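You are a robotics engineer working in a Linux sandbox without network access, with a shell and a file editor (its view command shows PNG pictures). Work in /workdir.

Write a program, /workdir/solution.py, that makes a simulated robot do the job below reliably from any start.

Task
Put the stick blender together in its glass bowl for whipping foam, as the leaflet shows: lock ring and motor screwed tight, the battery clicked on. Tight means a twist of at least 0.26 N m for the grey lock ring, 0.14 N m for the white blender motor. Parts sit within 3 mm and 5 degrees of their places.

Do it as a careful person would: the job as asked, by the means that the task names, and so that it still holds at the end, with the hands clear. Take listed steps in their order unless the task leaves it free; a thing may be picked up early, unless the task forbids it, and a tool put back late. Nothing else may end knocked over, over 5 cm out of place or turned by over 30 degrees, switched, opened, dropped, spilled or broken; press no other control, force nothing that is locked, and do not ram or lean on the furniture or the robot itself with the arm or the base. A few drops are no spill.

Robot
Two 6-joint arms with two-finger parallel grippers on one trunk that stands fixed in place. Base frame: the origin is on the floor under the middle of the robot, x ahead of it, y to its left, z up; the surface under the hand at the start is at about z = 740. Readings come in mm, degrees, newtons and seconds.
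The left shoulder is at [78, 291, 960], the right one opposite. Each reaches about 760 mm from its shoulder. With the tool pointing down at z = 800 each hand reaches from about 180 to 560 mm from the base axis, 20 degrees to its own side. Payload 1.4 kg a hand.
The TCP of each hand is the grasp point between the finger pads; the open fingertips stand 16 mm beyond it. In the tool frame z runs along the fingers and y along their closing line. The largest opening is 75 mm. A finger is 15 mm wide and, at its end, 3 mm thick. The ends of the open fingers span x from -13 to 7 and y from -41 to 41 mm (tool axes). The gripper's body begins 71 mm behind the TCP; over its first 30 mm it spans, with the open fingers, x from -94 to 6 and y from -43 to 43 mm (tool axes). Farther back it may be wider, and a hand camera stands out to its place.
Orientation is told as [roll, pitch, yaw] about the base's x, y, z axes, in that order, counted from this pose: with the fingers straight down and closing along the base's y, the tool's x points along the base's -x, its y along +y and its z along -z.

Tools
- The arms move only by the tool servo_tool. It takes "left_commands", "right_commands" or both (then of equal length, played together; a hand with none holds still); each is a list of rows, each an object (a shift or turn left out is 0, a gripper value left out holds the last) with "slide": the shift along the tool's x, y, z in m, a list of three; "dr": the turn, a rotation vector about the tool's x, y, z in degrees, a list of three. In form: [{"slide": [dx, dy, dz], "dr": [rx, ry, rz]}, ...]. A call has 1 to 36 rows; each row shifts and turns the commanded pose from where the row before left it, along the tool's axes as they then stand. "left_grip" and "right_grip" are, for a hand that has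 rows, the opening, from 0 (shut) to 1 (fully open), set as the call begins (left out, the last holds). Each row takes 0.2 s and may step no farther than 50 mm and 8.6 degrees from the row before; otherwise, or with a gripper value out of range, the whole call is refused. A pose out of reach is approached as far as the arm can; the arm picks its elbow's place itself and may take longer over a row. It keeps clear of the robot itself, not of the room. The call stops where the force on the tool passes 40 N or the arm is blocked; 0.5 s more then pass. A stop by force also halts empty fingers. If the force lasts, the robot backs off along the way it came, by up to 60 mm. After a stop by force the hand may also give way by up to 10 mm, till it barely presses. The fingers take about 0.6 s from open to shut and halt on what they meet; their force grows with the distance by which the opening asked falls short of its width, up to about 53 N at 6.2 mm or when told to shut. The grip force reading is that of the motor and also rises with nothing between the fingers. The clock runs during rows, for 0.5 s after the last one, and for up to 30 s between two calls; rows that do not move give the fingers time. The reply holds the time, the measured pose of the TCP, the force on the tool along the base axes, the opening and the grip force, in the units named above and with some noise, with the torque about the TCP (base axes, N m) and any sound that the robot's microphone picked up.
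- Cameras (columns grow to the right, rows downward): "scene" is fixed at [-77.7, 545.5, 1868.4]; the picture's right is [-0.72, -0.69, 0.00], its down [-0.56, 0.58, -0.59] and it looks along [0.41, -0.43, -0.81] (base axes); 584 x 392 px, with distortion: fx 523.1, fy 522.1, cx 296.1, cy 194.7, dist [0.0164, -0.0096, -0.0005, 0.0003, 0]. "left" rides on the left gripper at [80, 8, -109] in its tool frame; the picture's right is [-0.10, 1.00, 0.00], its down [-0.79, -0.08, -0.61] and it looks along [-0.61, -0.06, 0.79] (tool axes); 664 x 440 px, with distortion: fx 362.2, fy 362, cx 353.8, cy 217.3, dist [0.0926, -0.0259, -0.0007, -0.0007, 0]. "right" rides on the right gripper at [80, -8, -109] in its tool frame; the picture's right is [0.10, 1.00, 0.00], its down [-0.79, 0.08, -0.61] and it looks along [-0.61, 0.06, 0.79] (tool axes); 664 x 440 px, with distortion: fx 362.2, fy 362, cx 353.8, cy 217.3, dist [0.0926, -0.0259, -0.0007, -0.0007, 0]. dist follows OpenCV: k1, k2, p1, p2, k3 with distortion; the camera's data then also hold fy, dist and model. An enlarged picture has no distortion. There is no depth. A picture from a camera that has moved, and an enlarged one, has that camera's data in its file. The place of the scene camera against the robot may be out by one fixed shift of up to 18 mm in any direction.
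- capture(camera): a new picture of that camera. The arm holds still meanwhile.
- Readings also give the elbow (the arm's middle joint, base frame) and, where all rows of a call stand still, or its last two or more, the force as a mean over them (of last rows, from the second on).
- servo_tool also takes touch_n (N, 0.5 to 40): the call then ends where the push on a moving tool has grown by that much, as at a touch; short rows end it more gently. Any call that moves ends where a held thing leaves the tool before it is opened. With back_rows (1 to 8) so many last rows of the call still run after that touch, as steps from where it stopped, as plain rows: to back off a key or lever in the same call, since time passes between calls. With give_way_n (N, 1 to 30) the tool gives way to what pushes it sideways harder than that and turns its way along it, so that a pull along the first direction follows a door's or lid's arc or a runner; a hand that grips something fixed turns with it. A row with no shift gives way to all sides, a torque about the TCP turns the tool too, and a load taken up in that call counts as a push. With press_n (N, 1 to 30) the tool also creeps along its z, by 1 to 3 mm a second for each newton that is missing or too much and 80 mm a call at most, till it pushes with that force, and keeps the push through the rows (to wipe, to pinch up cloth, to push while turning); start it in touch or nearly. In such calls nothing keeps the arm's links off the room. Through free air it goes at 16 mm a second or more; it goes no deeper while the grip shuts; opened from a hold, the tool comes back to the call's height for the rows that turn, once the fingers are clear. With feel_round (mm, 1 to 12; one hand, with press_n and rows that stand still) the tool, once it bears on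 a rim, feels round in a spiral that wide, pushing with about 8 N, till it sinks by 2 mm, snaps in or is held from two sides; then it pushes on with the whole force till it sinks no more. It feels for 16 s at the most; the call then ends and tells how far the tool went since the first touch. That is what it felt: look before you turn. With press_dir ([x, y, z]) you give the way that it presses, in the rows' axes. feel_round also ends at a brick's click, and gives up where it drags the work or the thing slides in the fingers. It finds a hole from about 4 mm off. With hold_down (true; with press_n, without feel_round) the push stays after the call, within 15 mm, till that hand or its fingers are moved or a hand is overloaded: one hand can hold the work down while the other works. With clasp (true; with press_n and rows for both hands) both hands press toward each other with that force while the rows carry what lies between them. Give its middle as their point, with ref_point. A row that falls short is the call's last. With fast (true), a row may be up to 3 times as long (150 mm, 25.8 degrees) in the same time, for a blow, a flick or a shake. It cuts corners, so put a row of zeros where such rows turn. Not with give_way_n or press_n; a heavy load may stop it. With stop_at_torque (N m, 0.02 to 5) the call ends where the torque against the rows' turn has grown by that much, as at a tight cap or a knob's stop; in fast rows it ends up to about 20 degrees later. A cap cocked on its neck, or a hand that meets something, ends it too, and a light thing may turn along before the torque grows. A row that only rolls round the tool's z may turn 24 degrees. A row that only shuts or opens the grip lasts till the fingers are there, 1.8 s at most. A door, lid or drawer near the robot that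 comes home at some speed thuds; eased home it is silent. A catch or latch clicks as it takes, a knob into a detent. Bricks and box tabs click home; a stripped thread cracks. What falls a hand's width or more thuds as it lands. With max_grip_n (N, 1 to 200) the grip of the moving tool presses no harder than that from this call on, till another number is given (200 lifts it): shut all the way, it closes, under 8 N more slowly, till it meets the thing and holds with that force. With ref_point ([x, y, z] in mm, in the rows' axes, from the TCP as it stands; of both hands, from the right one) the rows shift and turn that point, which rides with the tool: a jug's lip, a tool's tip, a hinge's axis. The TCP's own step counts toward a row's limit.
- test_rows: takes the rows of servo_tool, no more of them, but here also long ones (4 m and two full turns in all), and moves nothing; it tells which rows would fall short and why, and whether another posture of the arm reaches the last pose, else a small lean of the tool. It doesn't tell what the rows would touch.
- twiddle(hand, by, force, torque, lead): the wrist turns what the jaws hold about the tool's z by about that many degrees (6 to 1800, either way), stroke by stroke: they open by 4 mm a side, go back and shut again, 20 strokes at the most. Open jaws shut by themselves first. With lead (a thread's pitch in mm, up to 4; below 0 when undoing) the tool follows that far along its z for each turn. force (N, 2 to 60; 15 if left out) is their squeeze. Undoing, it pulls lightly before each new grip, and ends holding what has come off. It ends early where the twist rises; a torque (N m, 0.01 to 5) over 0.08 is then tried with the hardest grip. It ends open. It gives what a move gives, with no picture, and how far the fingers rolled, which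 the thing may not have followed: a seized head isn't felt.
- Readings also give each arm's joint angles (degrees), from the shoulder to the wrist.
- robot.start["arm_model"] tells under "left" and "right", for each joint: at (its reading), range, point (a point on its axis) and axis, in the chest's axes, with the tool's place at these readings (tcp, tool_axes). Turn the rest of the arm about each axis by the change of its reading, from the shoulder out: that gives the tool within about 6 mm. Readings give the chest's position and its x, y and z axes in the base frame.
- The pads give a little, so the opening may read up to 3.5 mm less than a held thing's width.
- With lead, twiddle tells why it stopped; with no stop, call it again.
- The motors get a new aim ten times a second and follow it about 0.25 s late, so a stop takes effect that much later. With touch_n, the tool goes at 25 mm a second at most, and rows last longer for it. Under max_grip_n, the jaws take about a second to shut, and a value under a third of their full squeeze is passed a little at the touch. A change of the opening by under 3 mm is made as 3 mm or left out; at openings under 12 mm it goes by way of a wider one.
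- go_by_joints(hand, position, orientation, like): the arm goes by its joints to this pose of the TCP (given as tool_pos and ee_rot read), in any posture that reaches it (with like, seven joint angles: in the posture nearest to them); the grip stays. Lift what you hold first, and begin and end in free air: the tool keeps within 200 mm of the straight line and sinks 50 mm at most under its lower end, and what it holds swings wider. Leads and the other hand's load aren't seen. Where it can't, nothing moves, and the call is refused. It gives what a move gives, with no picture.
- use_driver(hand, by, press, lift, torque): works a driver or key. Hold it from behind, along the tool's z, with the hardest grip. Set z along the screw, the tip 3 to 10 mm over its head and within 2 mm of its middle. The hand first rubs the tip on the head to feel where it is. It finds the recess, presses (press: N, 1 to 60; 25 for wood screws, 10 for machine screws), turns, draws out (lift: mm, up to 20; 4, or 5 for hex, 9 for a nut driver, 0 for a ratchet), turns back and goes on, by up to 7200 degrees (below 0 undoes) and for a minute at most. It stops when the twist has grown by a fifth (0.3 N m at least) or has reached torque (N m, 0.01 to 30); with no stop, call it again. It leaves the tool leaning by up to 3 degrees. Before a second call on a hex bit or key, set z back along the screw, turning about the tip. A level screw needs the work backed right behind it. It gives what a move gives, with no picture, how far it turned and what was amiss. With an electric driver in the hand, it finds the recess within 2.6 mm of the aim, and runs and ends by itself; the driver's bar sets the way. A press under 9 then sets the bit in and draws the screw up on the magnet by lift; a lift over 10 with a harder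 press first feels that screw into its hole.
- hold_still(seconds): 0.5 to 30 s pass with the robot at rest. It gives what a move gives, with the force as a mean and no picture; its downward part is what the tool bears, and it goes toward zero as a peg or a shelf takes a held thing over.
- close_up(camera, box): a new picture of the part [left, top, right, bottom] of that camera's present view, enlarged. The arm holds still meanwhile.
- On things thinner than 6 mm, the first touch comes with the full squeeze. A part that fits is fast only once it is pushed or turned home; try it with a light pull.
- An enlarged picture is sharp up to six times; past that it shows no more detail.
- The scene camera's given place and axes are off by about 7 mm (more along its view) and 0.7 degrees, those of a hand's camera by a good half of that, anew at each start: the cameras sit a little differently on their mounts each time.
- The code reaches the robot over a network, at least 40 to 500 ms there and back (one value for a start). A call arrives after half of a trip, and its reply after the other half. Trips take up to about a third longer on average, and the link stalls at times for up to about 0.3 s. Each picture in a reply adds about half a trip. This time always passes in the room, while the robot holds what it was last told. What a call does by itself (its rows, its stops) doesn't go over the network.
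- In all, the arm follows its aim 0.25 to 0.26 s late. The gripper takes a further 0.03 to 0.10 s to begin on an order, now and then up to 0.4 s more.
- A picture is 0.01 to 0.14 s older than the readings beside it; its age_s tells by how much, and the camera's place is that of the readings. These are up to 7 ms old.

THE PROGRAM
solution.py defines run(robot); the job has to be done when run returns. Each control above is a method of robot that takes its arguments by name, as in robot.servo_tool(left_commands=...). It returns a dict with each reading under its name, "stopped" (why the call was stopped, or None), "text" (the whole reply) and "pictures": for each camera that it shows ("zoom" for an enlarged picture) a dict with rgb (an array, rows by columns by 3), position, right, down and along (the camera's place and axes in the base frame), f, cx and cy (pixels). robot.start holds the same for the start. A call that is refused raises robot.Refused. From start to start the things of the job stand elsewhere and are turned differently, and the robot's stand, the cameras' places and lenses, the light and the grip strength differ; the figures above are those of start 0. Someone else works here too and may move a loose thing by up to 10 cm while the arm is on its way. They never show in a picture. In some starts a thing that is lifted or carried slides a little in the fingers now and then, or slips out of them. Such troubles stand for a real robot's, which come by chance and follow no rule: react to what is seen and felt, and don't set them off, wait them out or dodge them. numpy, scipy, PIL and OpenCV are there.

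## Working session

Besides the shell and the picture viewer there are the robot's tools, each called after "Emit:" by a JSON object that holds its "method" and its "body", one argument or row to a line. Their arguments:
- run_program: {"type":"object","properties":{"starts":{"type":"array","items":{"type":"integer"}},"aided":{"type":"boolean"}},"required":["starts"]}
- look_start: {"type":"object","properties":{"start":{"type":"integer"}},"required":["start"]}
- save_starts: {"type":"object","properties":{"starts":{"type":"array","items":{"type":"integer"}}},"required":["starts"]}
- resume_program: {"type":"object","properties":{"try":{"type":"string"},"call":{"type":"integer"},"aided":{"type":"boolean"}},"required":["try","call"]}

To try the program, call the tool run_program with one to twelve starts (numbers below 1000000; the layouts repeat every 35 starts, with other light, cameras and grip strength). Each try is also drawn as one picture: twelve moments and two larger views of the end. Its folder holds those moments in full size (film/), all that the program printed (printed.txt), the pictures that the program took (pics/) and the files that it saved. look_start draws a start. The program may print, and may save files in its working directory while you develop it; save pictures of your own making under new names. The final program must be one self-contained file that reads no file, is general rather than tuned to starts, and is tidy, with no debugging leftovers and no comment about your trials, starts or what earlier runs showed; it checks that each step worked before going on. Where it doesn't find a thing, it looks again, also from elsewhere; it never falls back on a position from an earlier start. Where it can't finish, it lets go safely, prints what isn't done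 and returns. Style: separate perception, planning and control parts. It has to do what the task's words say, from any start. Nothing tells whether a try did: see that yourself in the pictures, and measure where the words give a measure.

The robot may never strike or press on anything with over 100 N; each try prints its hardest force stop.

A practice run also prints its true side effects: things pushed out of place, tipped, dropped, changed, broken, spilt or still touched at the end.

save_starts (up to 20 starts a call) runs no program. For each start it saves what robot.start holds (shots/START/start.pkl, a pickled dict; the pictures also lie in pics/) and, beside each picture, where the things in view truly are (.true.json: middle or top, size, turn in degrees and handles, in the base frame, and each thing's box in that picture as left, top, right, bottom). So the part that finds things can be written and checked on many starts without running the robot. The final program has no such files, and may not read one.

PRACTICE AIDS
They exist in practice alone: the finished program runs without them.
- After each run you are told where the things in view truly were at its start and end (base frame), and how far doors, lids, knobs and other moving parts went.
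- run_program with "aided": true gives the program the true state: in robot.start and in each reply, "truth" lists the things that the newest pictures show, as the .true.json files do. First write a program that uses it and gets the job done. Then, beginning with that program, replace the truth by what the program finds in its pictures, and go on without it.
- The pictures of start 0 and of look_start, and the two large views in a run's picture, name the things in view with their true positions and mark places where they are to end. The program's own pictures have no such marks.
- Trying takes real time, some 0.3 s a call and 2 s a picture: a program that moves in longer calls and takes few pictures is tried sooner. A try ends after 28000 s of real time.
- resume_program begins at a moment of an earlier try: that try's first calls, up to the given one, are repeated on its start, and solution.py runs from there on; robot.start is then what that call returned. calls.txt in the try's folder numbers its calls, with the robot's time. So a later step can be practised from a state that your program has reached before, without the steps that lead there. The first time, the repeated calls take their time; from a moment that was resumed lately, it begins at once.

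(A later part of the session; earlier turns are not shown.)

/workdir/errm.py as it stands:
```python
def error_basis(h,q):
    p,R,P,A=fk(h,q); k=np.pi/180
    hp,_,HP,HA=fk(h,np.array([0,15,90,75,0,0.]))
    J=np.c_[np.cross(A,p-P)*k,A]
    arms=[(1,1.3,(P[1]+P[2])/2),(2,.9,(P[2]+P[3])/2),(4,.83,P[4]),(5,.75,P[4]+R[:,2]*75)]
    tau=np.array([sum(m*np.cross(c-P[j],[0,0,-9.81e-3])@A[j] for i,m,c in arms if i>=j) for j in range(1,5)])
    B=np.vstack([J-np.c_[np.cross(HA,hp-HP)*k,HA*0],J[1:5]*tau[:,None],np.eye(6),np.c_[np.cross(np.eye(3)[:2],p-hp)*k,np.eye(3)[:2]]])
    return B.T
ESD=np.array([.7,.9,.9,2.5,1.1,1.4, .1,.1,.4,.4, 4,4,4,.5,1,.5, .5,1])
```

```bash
    s=int(run.split('start')[1]); start,log=pickle.load(open(run+'/log.pkl','rb')); w=World(start); pics=[]; o=''
    tr={short(t['name']):t for e in log for t in e['truth']}
    w.put('board',Pose([560,-30,748]),spread([45,70,1.5],[.02,.02,3]))
    t0=time.time()
    for e in log:
        h=e['hand']; p=Picture(e['pic'])
        for k in SIDES: w.note_reading(k,read_pose(e['r'],k)); w.opening[k]=e['r'][k+'_gripper_width']
        w.note_reading(h,p.read_pose@w.mount[h].inv())
        if e['tag']=='f': f=w.see_fingers(h,p); o+=' f%.2f'%(f.score if f else 0); continue
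        f=w.see(h,p,'board',spread(1,.2),Picture.green_ends); o+=' %.2f'%(f.score if f else 0)
        pics.append((h,p,dict(w.reading),dict(w.opening)))
    for h,p,r,op in pics: p.pose=w.camera(h,w.tool(h,r[h])); p.hands=[(w.tool(k,r[k]),op[k]) for k in SIDES]
    b=w.pose('board'); print(s,o,b.p-tr['board']['centre']-[0,0,4] if 'board' in tr else b.p)
    se=TableSearch([p for _,p,_,_ in pics],w.support); o='  '
    for n in ['stand','lid','bowl','bush','battery','ring','motor','foot','coupling']:
        f=find_on_table(w,se,n,[(200,-500),(800 if SHAPES[n].radius>50 else 600,500)])
        if f is None: o+=f' {n} MISSING'; continue
        d=w.middle(n)-tr[n]['centre']; dt=angle_between(f.pose.axis,UP)-tr[n]['tilt']
        o+=f" {n[:4]} {f.score:.2f} {norm(d):.0f}/{dt:.0f}"+('!!!' if norm(d)>7 or abs(dt)>10 else '')
    print(o,'%.0fs'%(time.time()-t0),flush=True)
    mosaic([draw(p,[(t.shape,t.pose) for t in w.things.values()]) for _,p,_,_ in pics],4,480,f'v/s{s}.jpg')
E
sh mk0.sh <<'E'
def run(robot):
    g=Rig(robot)
    for h in SIDE:
        p=np.array([240,400*SIDE[h],1000.]); g.go(h,p,aim(h,p,5,0),still=1)
    for h in SIDE:
        g.snap(h,[160,110,550,370],tag='f'); g.move(h,*g.cmd[h],grip=15,still=3); g.snap(h,[160,110,550,370],tag='f')
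        for x,y,z,tilt,roll in ((330,290,1010,8,15),(400,120,1010,12,-80),(240,110,1010,3,-45),(290,230,1010,3,80)):
            p=np.array([x,y*SIDE[h],z]); g.go(h,p,aim(h,p,tilt,roll*SIDE[h]),still=1,grip=0); g.snap(h)
        p=np.array([240,400*SIDE[h],1000.]); g.go(h,p,aim(h,p,5,0))
    pickle.dump((robot.start,g.log),open('log.pkl','wb'))
E
python3 - <<'E'
exec(open('/workdir/solution.py').read())
for x,y,z,tilt,roll in ((240,400,1000,5,0),(330,290,1010,8,15),(400,120,1010,12,-80),(240,110,1010,3,-45),(290,230,1010,3,80)):
    p=np.array([x,y,z]); R=aim('left',p,tilt,roll); print(ik('left',p,R),R@[-.61,0,.79])
E
```

```text
beam top [152. 424. 869.] bottom [150. 432. 812.]
table front [175. 675. 740.]
[  80.05    7.87 -109.9   -28.43  -31.36   91.76  362.2   362.    353.8
  217.3   440.    664.  ] [0.3  0.34 0.19 0.07 0.05 0.06 0.   0.   0.   0.   0.   0.  ]
[  80.2    -7.78 -109.59  -30.55  -27.72   81.09  362.2   362.    353.8
  217.3   440.    664.  ] [0.61 0.67 0.16 0.06 0.06 0.07 0.   0.   0.   0.   0.   0.  ]
[ 29.1  -9.2 107.9  76.4   0.    0. ] [ 0.6  0.3 -0.7]
[-4.4  1.9 95.1 75.1  0.3 12.8] [ 0.7 -0.2 -0.7]
[-21.   16.5  79.6  72.   -1.4 -73.2] [ 0.5  0.4 -0.8]
[-40.3   2.4  95.   79.6  -0.3 -38.8] [ 0.6 -0.  -0.8]
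[-27.2  -6.8 104.1  79.7   0.5  69.8] [-0.  -0.6 -0.8]
```

```bash
cd /workdir && ls && wc -l src/* && cat solution.py | tail -50
```

```text
cal1.py
cal2.py
cal3.py
cal4.py
dev0.py
errm.py
fing.py
kin.py
kin0.py
mk0.sh
mos.py
pics
runs
shape.py
shots
solution.py
src
start0
t_surv.py
tab.py
v
vis0.py
  128 src/10_geometry.py
  284 src/20_models.py
  319 src/30_vision.py
  246 src/40_world.py
  977 total
        for n in range(2,100):
            P=[fk(h,q)[:2] for q in np.linspace(a,b,n)]
            if all(np.linalg.norm(x[0]-y[0])<40 and np.linalg.norm(rotvec(x[1].T@y[1]))<8.4 for x,y in zip(P,P[1:])): break
        return s.path(h,P[1:],**k)
    def zoom(s,cam,X,rad,tag=''):
        p=s.robot.start['pictures'][cam]; R=np.array([p['right'],p['down'],p['along']]).T; c=p['position']
        if cam!='scene':
            r=s.robot.start; t0=np.array(r[cam+'_tool_pos']); R0=Ro.from_euler('xyz',r[cam+'_ee_rot'],degrees=True).as_matrix()@DOWN
            t,Rt=s.pose(cam); c=t+Rt@R0.T@(c-t0); R=Rt@R0.T@R
        d=(np.array(X)-c)@R; H,W=p['rgb'].shape[:2]
        u,v=p['cx']+p['f']*d[0]/d[2],p['cy']+p['f']*d[1]/d[2]; b=np.clip(p['f']*rad/d[2],H/12,H/2); a=b*W/H
        u,v=np.clip(u,a,W-a),np.clip(v,b,H-b)
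        return s.snap(cam,[u-a,v-b,u+a,v+b],tag)
    def snap(s,h,box=None,tag=''):
        r=s.robot.capture(camera=h) if box is None else s.robot.close_up(camera=h,box=[float(b) for b in box])
        p=list(r['pictures'].values())[0]
        s.log.append(dict(hand=h,box=box,tag=tag,pic=p,truth=r.get('truth'),r={k:v for k,v in s.r.items() if k not in('pictures','text','truth')}))
        return p
    def save(s): pickle.dump(s.log,open('log.pkl','wb'))
def aim(h,p,tilt,roll,side=0):
    az=np.degrees(np.arctan2(p[1]-300*SIDE[h],p[0]-60))
    return rot([0,0,az])@rot([0,-tilt,0])@DOWN@rot([side,0,0])@rot([0,0,roll])
exec(open('/workdir/errm.py').read())
ERR=pickle.load(open('/workdir/v/err.pkl','rb'))
def unit(v): return v/np.linalg.norm(v)
def toread(s,h,p,R):
    p=np.array(p,float); a,b=p,R
    for i in range(3):
        e=error_basis(h,ik(h,a,b))@ERR[s,h][:18]; a,b=p-e[:3],rot(-e[3:])@R
    if margin(ik(h,a,b))<0: print('margin',ik(h,a,b))
    return a,b
def axes(z,y):
    z=unit(np.array(z,float)); x=unit(np.cross(y,z)); return np.c_[x,np.cross(z,x),z]
def truth(g,*names):
    g.snap('scene'); T={t['name']:t for t in g.log[-1]['truth']}; o=[[t for k,t in T.items() if k.endswith(n)][0] for n in names]
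    for t in o: print('  ',t['name'],t['centre'],t['yaw'],t['tilt'])
    return np.array(o[0]['centre'])
def rep(g,h,m=''):
    r=g.r; print(m,r[h+'_tool_pos'],'F',r.get(h+'_mean force',r[h+'_ft_force']),r[h+'_moment'],'w',r[h+'_gripper_width'],r[h+'_gripper_force'],[l for l in r['text'].split('\n') if not l.startswith(('left_','right_','chest','time','left joints','right joints'))])
Z=np.array([0,0,1.])
def run(robot):
    g=Rig(robot)
    for h in SIDE:
        p=np.array([240,400*SIDE[h],1000.]); g.go(h,p,aim(h,p,5,0),still=1)
    for h in SIDE:
        g.snap(h,[160,110,550,370],tag='f'); g.move(h,*g.cmd[h],grip=15,still=3); g.snap(h,[160,110,550,370],tag='f')
        for x,y,z,tilt,roll in ((330,290,1010,8,15),(400,120,1010,12,-80),(240,110,1010,3,-45),(290,230,1010,3,80)):
            p=np.array([x,y*SIDE[h],z]); g.go(h,p,aim(h,p,tilt,roll*SIDE[h]),still=1,grip=0); g.snap(h)
        p=np.array([240,400*SIDE[h],1000.]); g.go(h,p,aim(h,p,5,0))
    pickle.dump((robot.start,g.log),open('log.pkl','wb'))
```

```bash
cd /workdir && cat src/10_geometry.py src/20_models.py
```

```text
"""Assembles the foam whipper of the leaflet with two arms and their hand cameras.

The file has five parts: geometry, models of the robot and the things, perception, planning and
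control. Lengths are in mm, angles in degrees, forces in N and torques in N m.
"""
import itertools
from dataclasses import dataclass

import cv2
import numpy as np
from scipy.spatial import ConvexHull
from scipy.spatial.transform import Rotation

# ======================================================================================
# Geometry
# ======================================================================================

RAD = np.pi / 180
UP = np.array([0.0, 0.0, 1.0])
LEVEL = np.array([1.0, 1.0, 0.0])


def norm(v):
    return np.sqrt(np.sum(np.square(v), axis=-1))


def unit(v):
    return v / np.maximum(norm(v), 1e-12)[..., None]


def rot(vector):
    """The rotation matrix of a rotation vector."""
    return cv2.Rodrigues(np.asarray(vector, float) * RAD)[0]


def rotvec(matrix):
    return Rotation.from_matrix(matrix).as_rotvec(degrees=True)


def angle_between(a, b):
    return np.arccos(np.clip(unit(a) @ unit(b), -1, 1)) / RAD


def swing(a, b):
    """The shortest rotation that takes direction a to direction b."""
    return rot(unit(np.cross(a, b) + [1e-9, 0, 0]) * angle_between(a, b))


def heading(v):
    return np.arctan2(v[1], v[0]) / RAD


def lever(offset):
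    """Matrix that restates a twist (shift, turn) about a point that lies offset away."""
    x, y, z = offset * RAD
    matrix = np.eye(6)
    matrix[:3, 3:] = [[0, z, -y], [-z, 0, x], [y, -x, 0]]
    return matrix


def reframe(rotation):
    """Matrix that turns a twist's axes."""
    return np.kron(np.eye(2), rotation)


def spread(mm, degrees):
    """Covariance of a twist; each argument is one deviation or one per axis."""
    return np.diag(np.concatenate([np.ones(3) * mm, np.ones(3) * degrees]) ** 2)


class Pose:
    """A rigid placement: origin p and axes R (as columns)."""

    def __init__(self, p=(0, 0, 0), R=None):
        self.p = np.array(p, float)
        self.R = np.eye(3) if R is None else R

    def __matmul__(self, other):
        if isinstance(other, Pose):
            return Pose(self.p + self.R @ other.p, self.R @ other.R)
        return np.asarray(other) @ self.R.T + self.p

    @property
    def axis(self):
        return self.R[:, 2]

    def along(self, height):
        """The point that far along the z axis."""
        return self.p + self.axis * height

    def inv(self):
        return Pose(-self.p @ self.R, self.R.T)

    def shifted(self, shift):
        return Pose(self.p + shift, self.R)

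    def turned(self, rotation, pivot):
        return Pose(pivot + rotation @ (self.p - pivot), rotation @ self.R)

    def nudged(self, twist):
        return Pose(self.p + twist[:3], rot(twist[3:]) @ self.R)

    def twist_to(self, other):
        return np.concatenate([other.p - self.p, rotvec(other.R @ self.R.T)])

    def line_to(self, other, step, turn):
        """Poses on the straight way to another one, no more than step and turn apart."""
        twist = self.twist_to(other)
        count = int(max(norm(twist[:3]) / step, norm(twist[3:]) / turn)) + 1
        return [self.nudged(twist * (i + 1) / count) for i in range(count)]


class Convex:
    """The convex hull of some corners, as something that blocks the view."""

    def __init__(self, corners):
        self.planes = np.unique(ConvexHull(corners).equations.round(4), axis=0)

    def hides(self, points, eye, margin):
        normals, offsets = self.planes[:, :3], self.planes[:, 3] - margin
        outside = points @ normals.T + offsets
        rate = (eye - points) @ normals.T + 1e-9
        crossing = -outside / rate
        enter = np.where(rate < 0, crossing, 0).max(axis=1)
        leave = np.where(rate > 0, crossing, 1).min(axis=1)
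        return np.maximum(enter, 0) < np.minimum(leave, 1)


# ======================================================================================
# Models: the robot
# ======================================================================================

SIDES = {"left": 1, "right": -1}
OTHER = {"left": "right", "right": "left"}
SHOULDER = {side: np.array([60.0, 300.0 * sign, 960.0]) for side, sign in SIDES.items()}
POINTING_DOWN = np.diag([-1.0, 1.0, -1.0])
POINTING_AHEAD = np.array([[0.0, 0.0, 1.0], [0.0, 1.0, 0.0], [-1.0, 0.0, 0.0]])
JOINT_AXES = np.eye(3)[[2, 1, 1, 1, 2, 0]]
JOINT_ZERO = np.array([0, 0, 90, 0, 0, 0])
JOINT_RANGE = np.array([[-148, 148], [-88, 118], [2, 175], [-88, 88], [-88, 88], [-118, 118]])
LINKS = np.array([[20, 0, 0], [0, 0, 264], [245, 0, 60], [74, 0, 0], [0, 0, 0], [166.3, 0, -44]])
HOME_JOINTS = np.array([0.0, 15.0, 90.0, 75.0, 0.0, 0.0])
FULL_OPENING = 75.0
BEAM_FRONT, BEAM_TOP = 140.0, 900.0

# A finger in the tool frame, y counted outward from its pad: corners of three cross-sections,
# and the edges that its own camera sees against the background.
FINGER_SECTIONS = np.array([
    [[6, 0, 16], [6, 2.8, 16], [-5.5, 0, 16], [-5.5, 2.8, 16]],
    [[6, 0.3, -12], [6, 7.6, -12], [-30, 0.7, -12], [-30, 7.6, -12]],
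    [[6.5, 3, -52], [6.5, 24, -52], [-70, 3, -52], [-70, 24, -52]]])
FINGER_EDGES = np.array([
    [[5.88, 3.13, 14], [6.08, 7.56, -11.6]], [[6.08, 7.56, -11.6], [6.29, 21.78, -46]],
    [[-7.09, -0.21, 14], [-33.32, 0.88, -16]], [[-5, 0.05, 16], [3, 0.05, 16]],
    [[5.83, 1, 15.78], [6.07, 2.2, 15.91]]])


def on_finger(points, sign, opening):
    """Finger points in the tool frame, for the finger on that side of the opening."""
    return (points + [0, opening / 2, 0]) * [1, sign, 1]


def box_corners(*ranges):
    return np.array(list(itertools.product(*ranges)), float)


FINGER_HULLS = [Convex(FINGER_SECTIONS[:2].reshape(-1, 3)),
                Convex(FINGER_SECTIONS[1:].reshape(-1, 3)),
                Convex(box_corners((-97, 7), (0, 25), (-63, -48)))]
PALM_HULLS = [Convex(box_corners((-94, 7), (-44, 44), (-100, -58))),
              Convex(box_corners((-76, -12), (-32, 32), (-200, -100)))]


def hand_hides(points, eye, opening, margin):
    """Which points the gripper hides from an eye, all in the tool frame."""
    hidden = np.any([hull.hides(points, eye, margin) for hull in PALM_HULLS], axis=0)
    for sign, hull in itertools.product((1, -1), FINGER_HULLS):
        mirror, pad = [1, sign, 1], [0, opening / 2, 0]
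        hidden |= hull.hides(points * mirror - pad, eye * mirror - pad, margin)
    return hidden


def forward(side, joints):
    """The tool's pose, and a point on each joint's axis with that axis."""
    point, rotation, points, axes = SHOULDER[side], np.eye(3), [], []
    for axis, link, angle in zip(JOINT_AXES, LINKS, joints - JOINT_ZERO):
        points.append(point)
        axes.append(rotation @ axis)
        rotation = rotation @ rot(axis * angle)
        point = point + rotation @ link
    return Pose(point, rotation @ POINTING_AHEAD), np.array(points), np.array(axes)


def inverse(side, tool):
    """Joint angles for a tool pose; beyond reach the elbow comes out as stretched."""
    wrist = tool @ [-44, 0, -166.3] - SHOULDER[side]
    yaw = heading(wrist)
    m = rot(-UP * yaw) @ tool.R @ POINTING_AHEAD.T
    pitch = np.arctan2(-m[2, 0], m[0, 0])
    bend, roll = np.arcsin(np.clip(m[1, 0], -1, 1)), np.arctan2(-m[1, 2], m[1, 1])
    out = norm(wrist[:2]) - LINKS[0, 0] - LINKS[3, 0] * np.cos(pitch)
    up = wrist[2] + LINKS[3, 0] * np.sin(pitch)
    upper, fore = norm(LINKS[1:3])
    knee = np.arccos(np.clip((out**2 + up**2 - upper**2 - fore**2) / (2 * upper * fore), -1, 1))
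    shoulder = np.arctan2(out, up) - np.arctan2(fore * np.sin(knee), upper + fore * np.cos(knee))
    elbow = knee + np.arctan2(LINKS[2, 2], LINKS[2, 0])
    nod = pitch - shoulder - elbow + np.pi / 2
    return np.array([yaw * RAD, shoulder, elbow, nod, bend, roll]) / RAD


def joint_margin(joints):
    """Degrees left to the nearest joint end or to a nearly stretched elbow."""
    return min((joints - JOINT_RANGE[:, 0]).min(), (JOINT_RANGE[:, 1] - joints).min(),
               joints[2] - 24)


def jacobian(side, joints):
    """The tool's twist per degree of each joint (as columns)."""
    tool, points, axes = forward(side, joints)
    return np.hstack([np.cross(axes, tool.p - points) * RAD, axes]).T


def error_basis(side, joints):
    """Twists by which the true tool departs from its reading, one column per cause.

    The causes are offsets of the joints, sag of the two wrist joints, a constant twist and a
    tilt of the arm's base.
    """
    tool, points, axes = forward(side, joints)
    motion = jacobian(side, joints)
    offsets = motion.copy()
    offsets[:3] -= jacobian(side, HOME_JOINTS)[:3]
    palm = points[4] + 75 * tool.axis
    moments = [0.0074 * (palm - points[3]) + 0.0081 * (points[4] - points[3]),
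               0.0074 * (palm - points[4])]
    sag = motion[:, 3:5] * np.sum(np.cross(moments, -UP) * axes[3:5], axis=1)
    tilt = lever(tool.p - forward(side, HOME_JOINTS)[0].p)[:, 3:5]
    return np.hstack([offsets, sag, np.eye(6), tilt])


ERROR_MEAN = np.array([0, 0, 0, 0, 0, 0, 0.35, 0.35, 0, 0, 0, 0, 0, 0, 0, -0.7])
ERROR_DEVIATION = np.array([0.7, 0.9, 0.9, 2.8, 1.2, 1.5, 0.25, 0.25, 2.5, 2.5, 2.5,
                            0.3, 0.5, 0.3, 0.4, 0.6])


def facing_out(side, point, tilt, roll=0.0):
    """A tool pose at a point, tilted from straight down away from the arm's shoulder."""
    outward = rot(UP * heading(point - SHOULDER[side])) @ rot([0, -tilt, 0])
    return Pose(point, outward @ POINTING_DOWN @ rot(UP * roll))


# ======================================================================================
# Models: the things
# ======================================================================================

TABLE_TOP = 740.0
BOARD_HALF = np.array([145.0, 300.0])
BOARD_THICKNESS = 8.0


class Wire:
    """A shape that shows straight edges."""

    blur = 0.1
    radius = 25.0
    middle = np.zeros(3)

    def __init__(self, segments):
        self.segments = segments

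    def visible_segments(self, eye):
        return self.segments

    def outline(self, eye, step):
        """Points on the edges that an eye sees, and the edges' directions there."""
        points, tangents = [], []
        for start, end in self.visible_segments(eye):
            count = max(3, int(norm(end - start) / step))
            points.append(np.linspace(start, end, count + 2)[1:-1])
            tangents.append(np.tile(unit(end - start), (count, 1)))
        return np.vstack(points), np.vstack(tangents)


class Board(Wire):
    """The parts board, with its origin in the middle of its top."""

    blur = 0.5
    radius = 200.0

    def __init__(self):
        corners = np.array([[-1, -1, 0], [1, -1, 0], [1, 1, 0], [-1, 1, 0]]) * [*BOARD_HALF, 0]
        super().__init__(np.stack([corners, np.roll(corners, -1, axis=0)], axis=1))

    def visible_segments(self, eye):
        for start, end in self.segments:
            side_seen = (eye - start) @ np.cross(end - start, UP) > 0
            drop = UP * (BOARD_THICKNESS - 1 if side_seen else 0.7)
            yield start - drop, end - drop


class Lathe:
    """A solid of revolution about z, with its origin in the middle of its underside.

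    profile: corners (radius, height), counter-clockwise round the material
    colour: the colour class that it shows, None for glass
    lying: tilt of its axis and height of its middle when it lies on its side
    blur: how far its true edges may lie from the profile's
    """

    def __init__(self, profile, colour, weight, lying=None, clear=False, blur=0.12):
        self.profile = np.array(profile, float)
        self.colour, self.weight, self.lying = colour, weight, lying
        self.clear, self.blur = clear, blur
        self.radius, self.height = self.profile.max(axis=0)
        self.middle = UP * self.height / 2
        self.sides = np.diff(self.profile, axis=0)
        self.normals = unit(self.sides[:, ::-1] * [1, -1])
        self.skin = self._skin(160)

    def _skin(self, count):
        """Points spread evenly just outside the surface."""
        radii = self.profile[:-1, 0] + self.sides[:, 0] / 2
        area = np.concatenate([[0], np.cumsum(radii * norm(self.sides))])
        place = np.interp((np.arange(count) + 0.5) / count * area[-1], area, np.arange(len(area)))
        side = place.astype(int)
        r, z = (self.profile[side] + self.sides[side] * (place - side)[:, None]
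                + 0.2 * self.normals[side]).T
        turn = np.arange(count) * 137.5 * RAD
        return np.column_stack([r * np.cos(turn), r * np.sin(turn), z])

    def distance(self, points):
        """Distance of points from the surface, negative inside."""
        flat = np.column_stack([norm(points[:, :2]), points[:, 2]])[:, None] - self.profile[:-1]
        share = np.sum(flat * self.sides, axis=2) / np.sum(self.sides**2, axis=1)
        gap = norm(flat - np.clip(share, 0, 1)[..., None] * self.sides).min(axis=1)
        level = flat[..., 1] / (self.sides[:, 1] + 1e-9)
        crossings = (level >= 0) & (level < 1) & (level * self.sides[:, 0] > flat[..., 0])
        return np.where(crossings.sum(axis=1) % 2, -gap, gap)

    def hides(self, points, eye):
        """Which points it hides from an eye: each sight line is cut with each cone of it."""
        if self.clear:
            return np.zeros(len(points), bool)
        sight = eye - points
        rise = np.where(abs(self.sides[:, 1]) < 0.01, 0.01, self.sides[:, 1])
        above = points[:, 2:] - self.profile[:-1, 1]
        radius = self.profile[:-1, 0] + self.sides[:, 0] / rise * above
        growth = self.sides[:, 0] / rise * sight[:, 2:]
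        a = np.sum(sight[:, :2] ** 2, axis=1)[:, None] - growth**2
        b = np.sum(sight[:, :2] * points[:, :2], axis=1)[:, None] - radius * growth
        c = np.sum(points[:, :2] ** 2, axis=1)[:, None] - radius**2
        square = b * b - a * c
        t = (np.multiply.outer([-1, 1], np.sqrt(np.maximum(square, 0))) - b) / (a + 1e-12)
        share = (above + t * sight[:, 2:]) / rise
        return ((square > 0) & (t > 0) & (t < 1) & (share >= 0) & (share <= 1)).any(axis=(0, 2))

    def _rims(self, out, up, step):
        """Rows (turn, radius, height, normal, 0) on the corners that show as edges."""
        for (r, z), before, after in zip(self.profile[1:], self.normals, self.normals[1:]):
            turn = np.linspace(0, 2 * np.pi, max(12, int(2 * np.pi * r / step)), endpoint=False)
            first, second = (n[0] * (out * np.cos(turn) - r) + n[1] * (up - z) > 0
                             for n in (before, after))
            turn = turn[first | second if before @ after < 0.87 else first ^ second]
            yield np.column_stack([turn, np.tile([r, z, *unit(before + after), 0], (len(turn), 1))])

    def _flanks(self, out, up, step):
        """Rows (turn, radius, height, normal, 1) where the sight lines graze the outside."""
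        for corner, side, normal in zip(self.profile, self.sides, self.normals):
            if normal[0] < 1e-3:
                continue
            cosine = (corner[0] - normal[1] * (up - corner[1]) / normal[0]) / out
            count = round(norm(side) / step * out / np.hypot(out, up - corner[1]))
            if abs(cosine) < 1 and count:
                places = corner + np.outer((np.arange(count) + 0.5) / count, side)
                for sign in (1, -1):
                    yield np.column_stack([np.full(count, sign * np.arccos(cosine)), places,
                                           np.tile([*normal, 1], (count, 1))])

    def outline(self, eye, step):
        """Points on the edges that an eye sees, and the edges' directions there."""
        view = norm(eye[:2]) + 1e-6, eye[2], step
        turn, r, z, n_r, n_z, flank = np.vstack([*self._rims(*view), *self._flanks(*view)]).T[..., None]
        turn = turn + heading(eye) * RAD
        outward = np.hstack([np.cos(turn), np.sin(turn), 0 * turn])
        points = r * outward + z * UP
        tangents = np.where(flank > 0, n_r * UP - n_z * outward, outward[:, [1, 0, 2]] * [-1, 1, 0])
        seen = ~self.hides(points + 0.15 * (n_r * outward + n_z * UP), eye)
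        return points[seen], tangents[seen]


SHAPES = {
    "stand": Lathe([(0, 0), (62.8, 0), (62.8, 15.6), (46, 15.6), (46, 8.3), (0, 8.3)], "dark", 3.0),
    "bowl": Lathe([(0, 0), (42, 0), (42, 6), (58.4, 16.7), (71, 32.5), (79, 53), (83.4, 72.4),
                   (80.5, 72.4), (76, 53), (68, 34), (56, 19), (38, 9), (0, 7)],
                  None, 3.5, clear=True, blur=0.7),
    "foot": Lathe([(0, 20), (27, 6), (27, 0), (29, 0), (29, 10), (27.5, 17), (23.6, 23.7),
                   (18.5, 29.2), (12.5, 33), (12.3, 38), (17, 62), (17, 118.5), (14, 118.5),
                   (14, 131.5), (8.4, 131.5), (8.4, 118), (0, 118)], "light", 1.0, (96.5, 23)),
    "lid": Lathe([(22, 7), (22, 6.5), (86.8, 6.5), (86.8, 9.5), (24.9, 9.5), (24.9, 27.5),
                  (22, 27.5), (22, 7)], "light", 1.0, clear=True, blur=0.2),
    "bush": Lathe([(17.4, 1), (17.4, 0), (21.3, 0), (21.3, 14), (24.5, 14), (24.5, 18),
                   (17.4, 18), (17.4, 1)], "teal", 0.1),
    "ring": Lathe([(17.7, 17.5), (17.7, 16.5), (25.6, 16.5), (25.6, 0), (29.6, 0), (29.6, 18.3),
                   (28.4, 19.8), (17.7, 19.8), (17.7, 17.5)], "plain", 0.2),
    "coupling": Lathe([(0, 0), (7, 0), (8, 1), (8, 23), (7, 24), (0, 24)], "dark", 0.1, (90, 8)),
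    "motor": Lathe([(0, 12), (14.5, 12), (14.5, 0), (21, 0), (24.3, 14), (24, 55), (23.2, 85),
                    (23.5, 100), (15, 100), (15, 107.5), (0, 107.5)], "light", 2.0, (91, 24)),
    "battery": Lathe([(0, 8), (15.5, 8), (15.5, 0), (23.5, 0), (23.5, 40.3), (12, 41.9),
                      (0, 42.1)], "teal", 1.0, (90, 23.5)),
}
```

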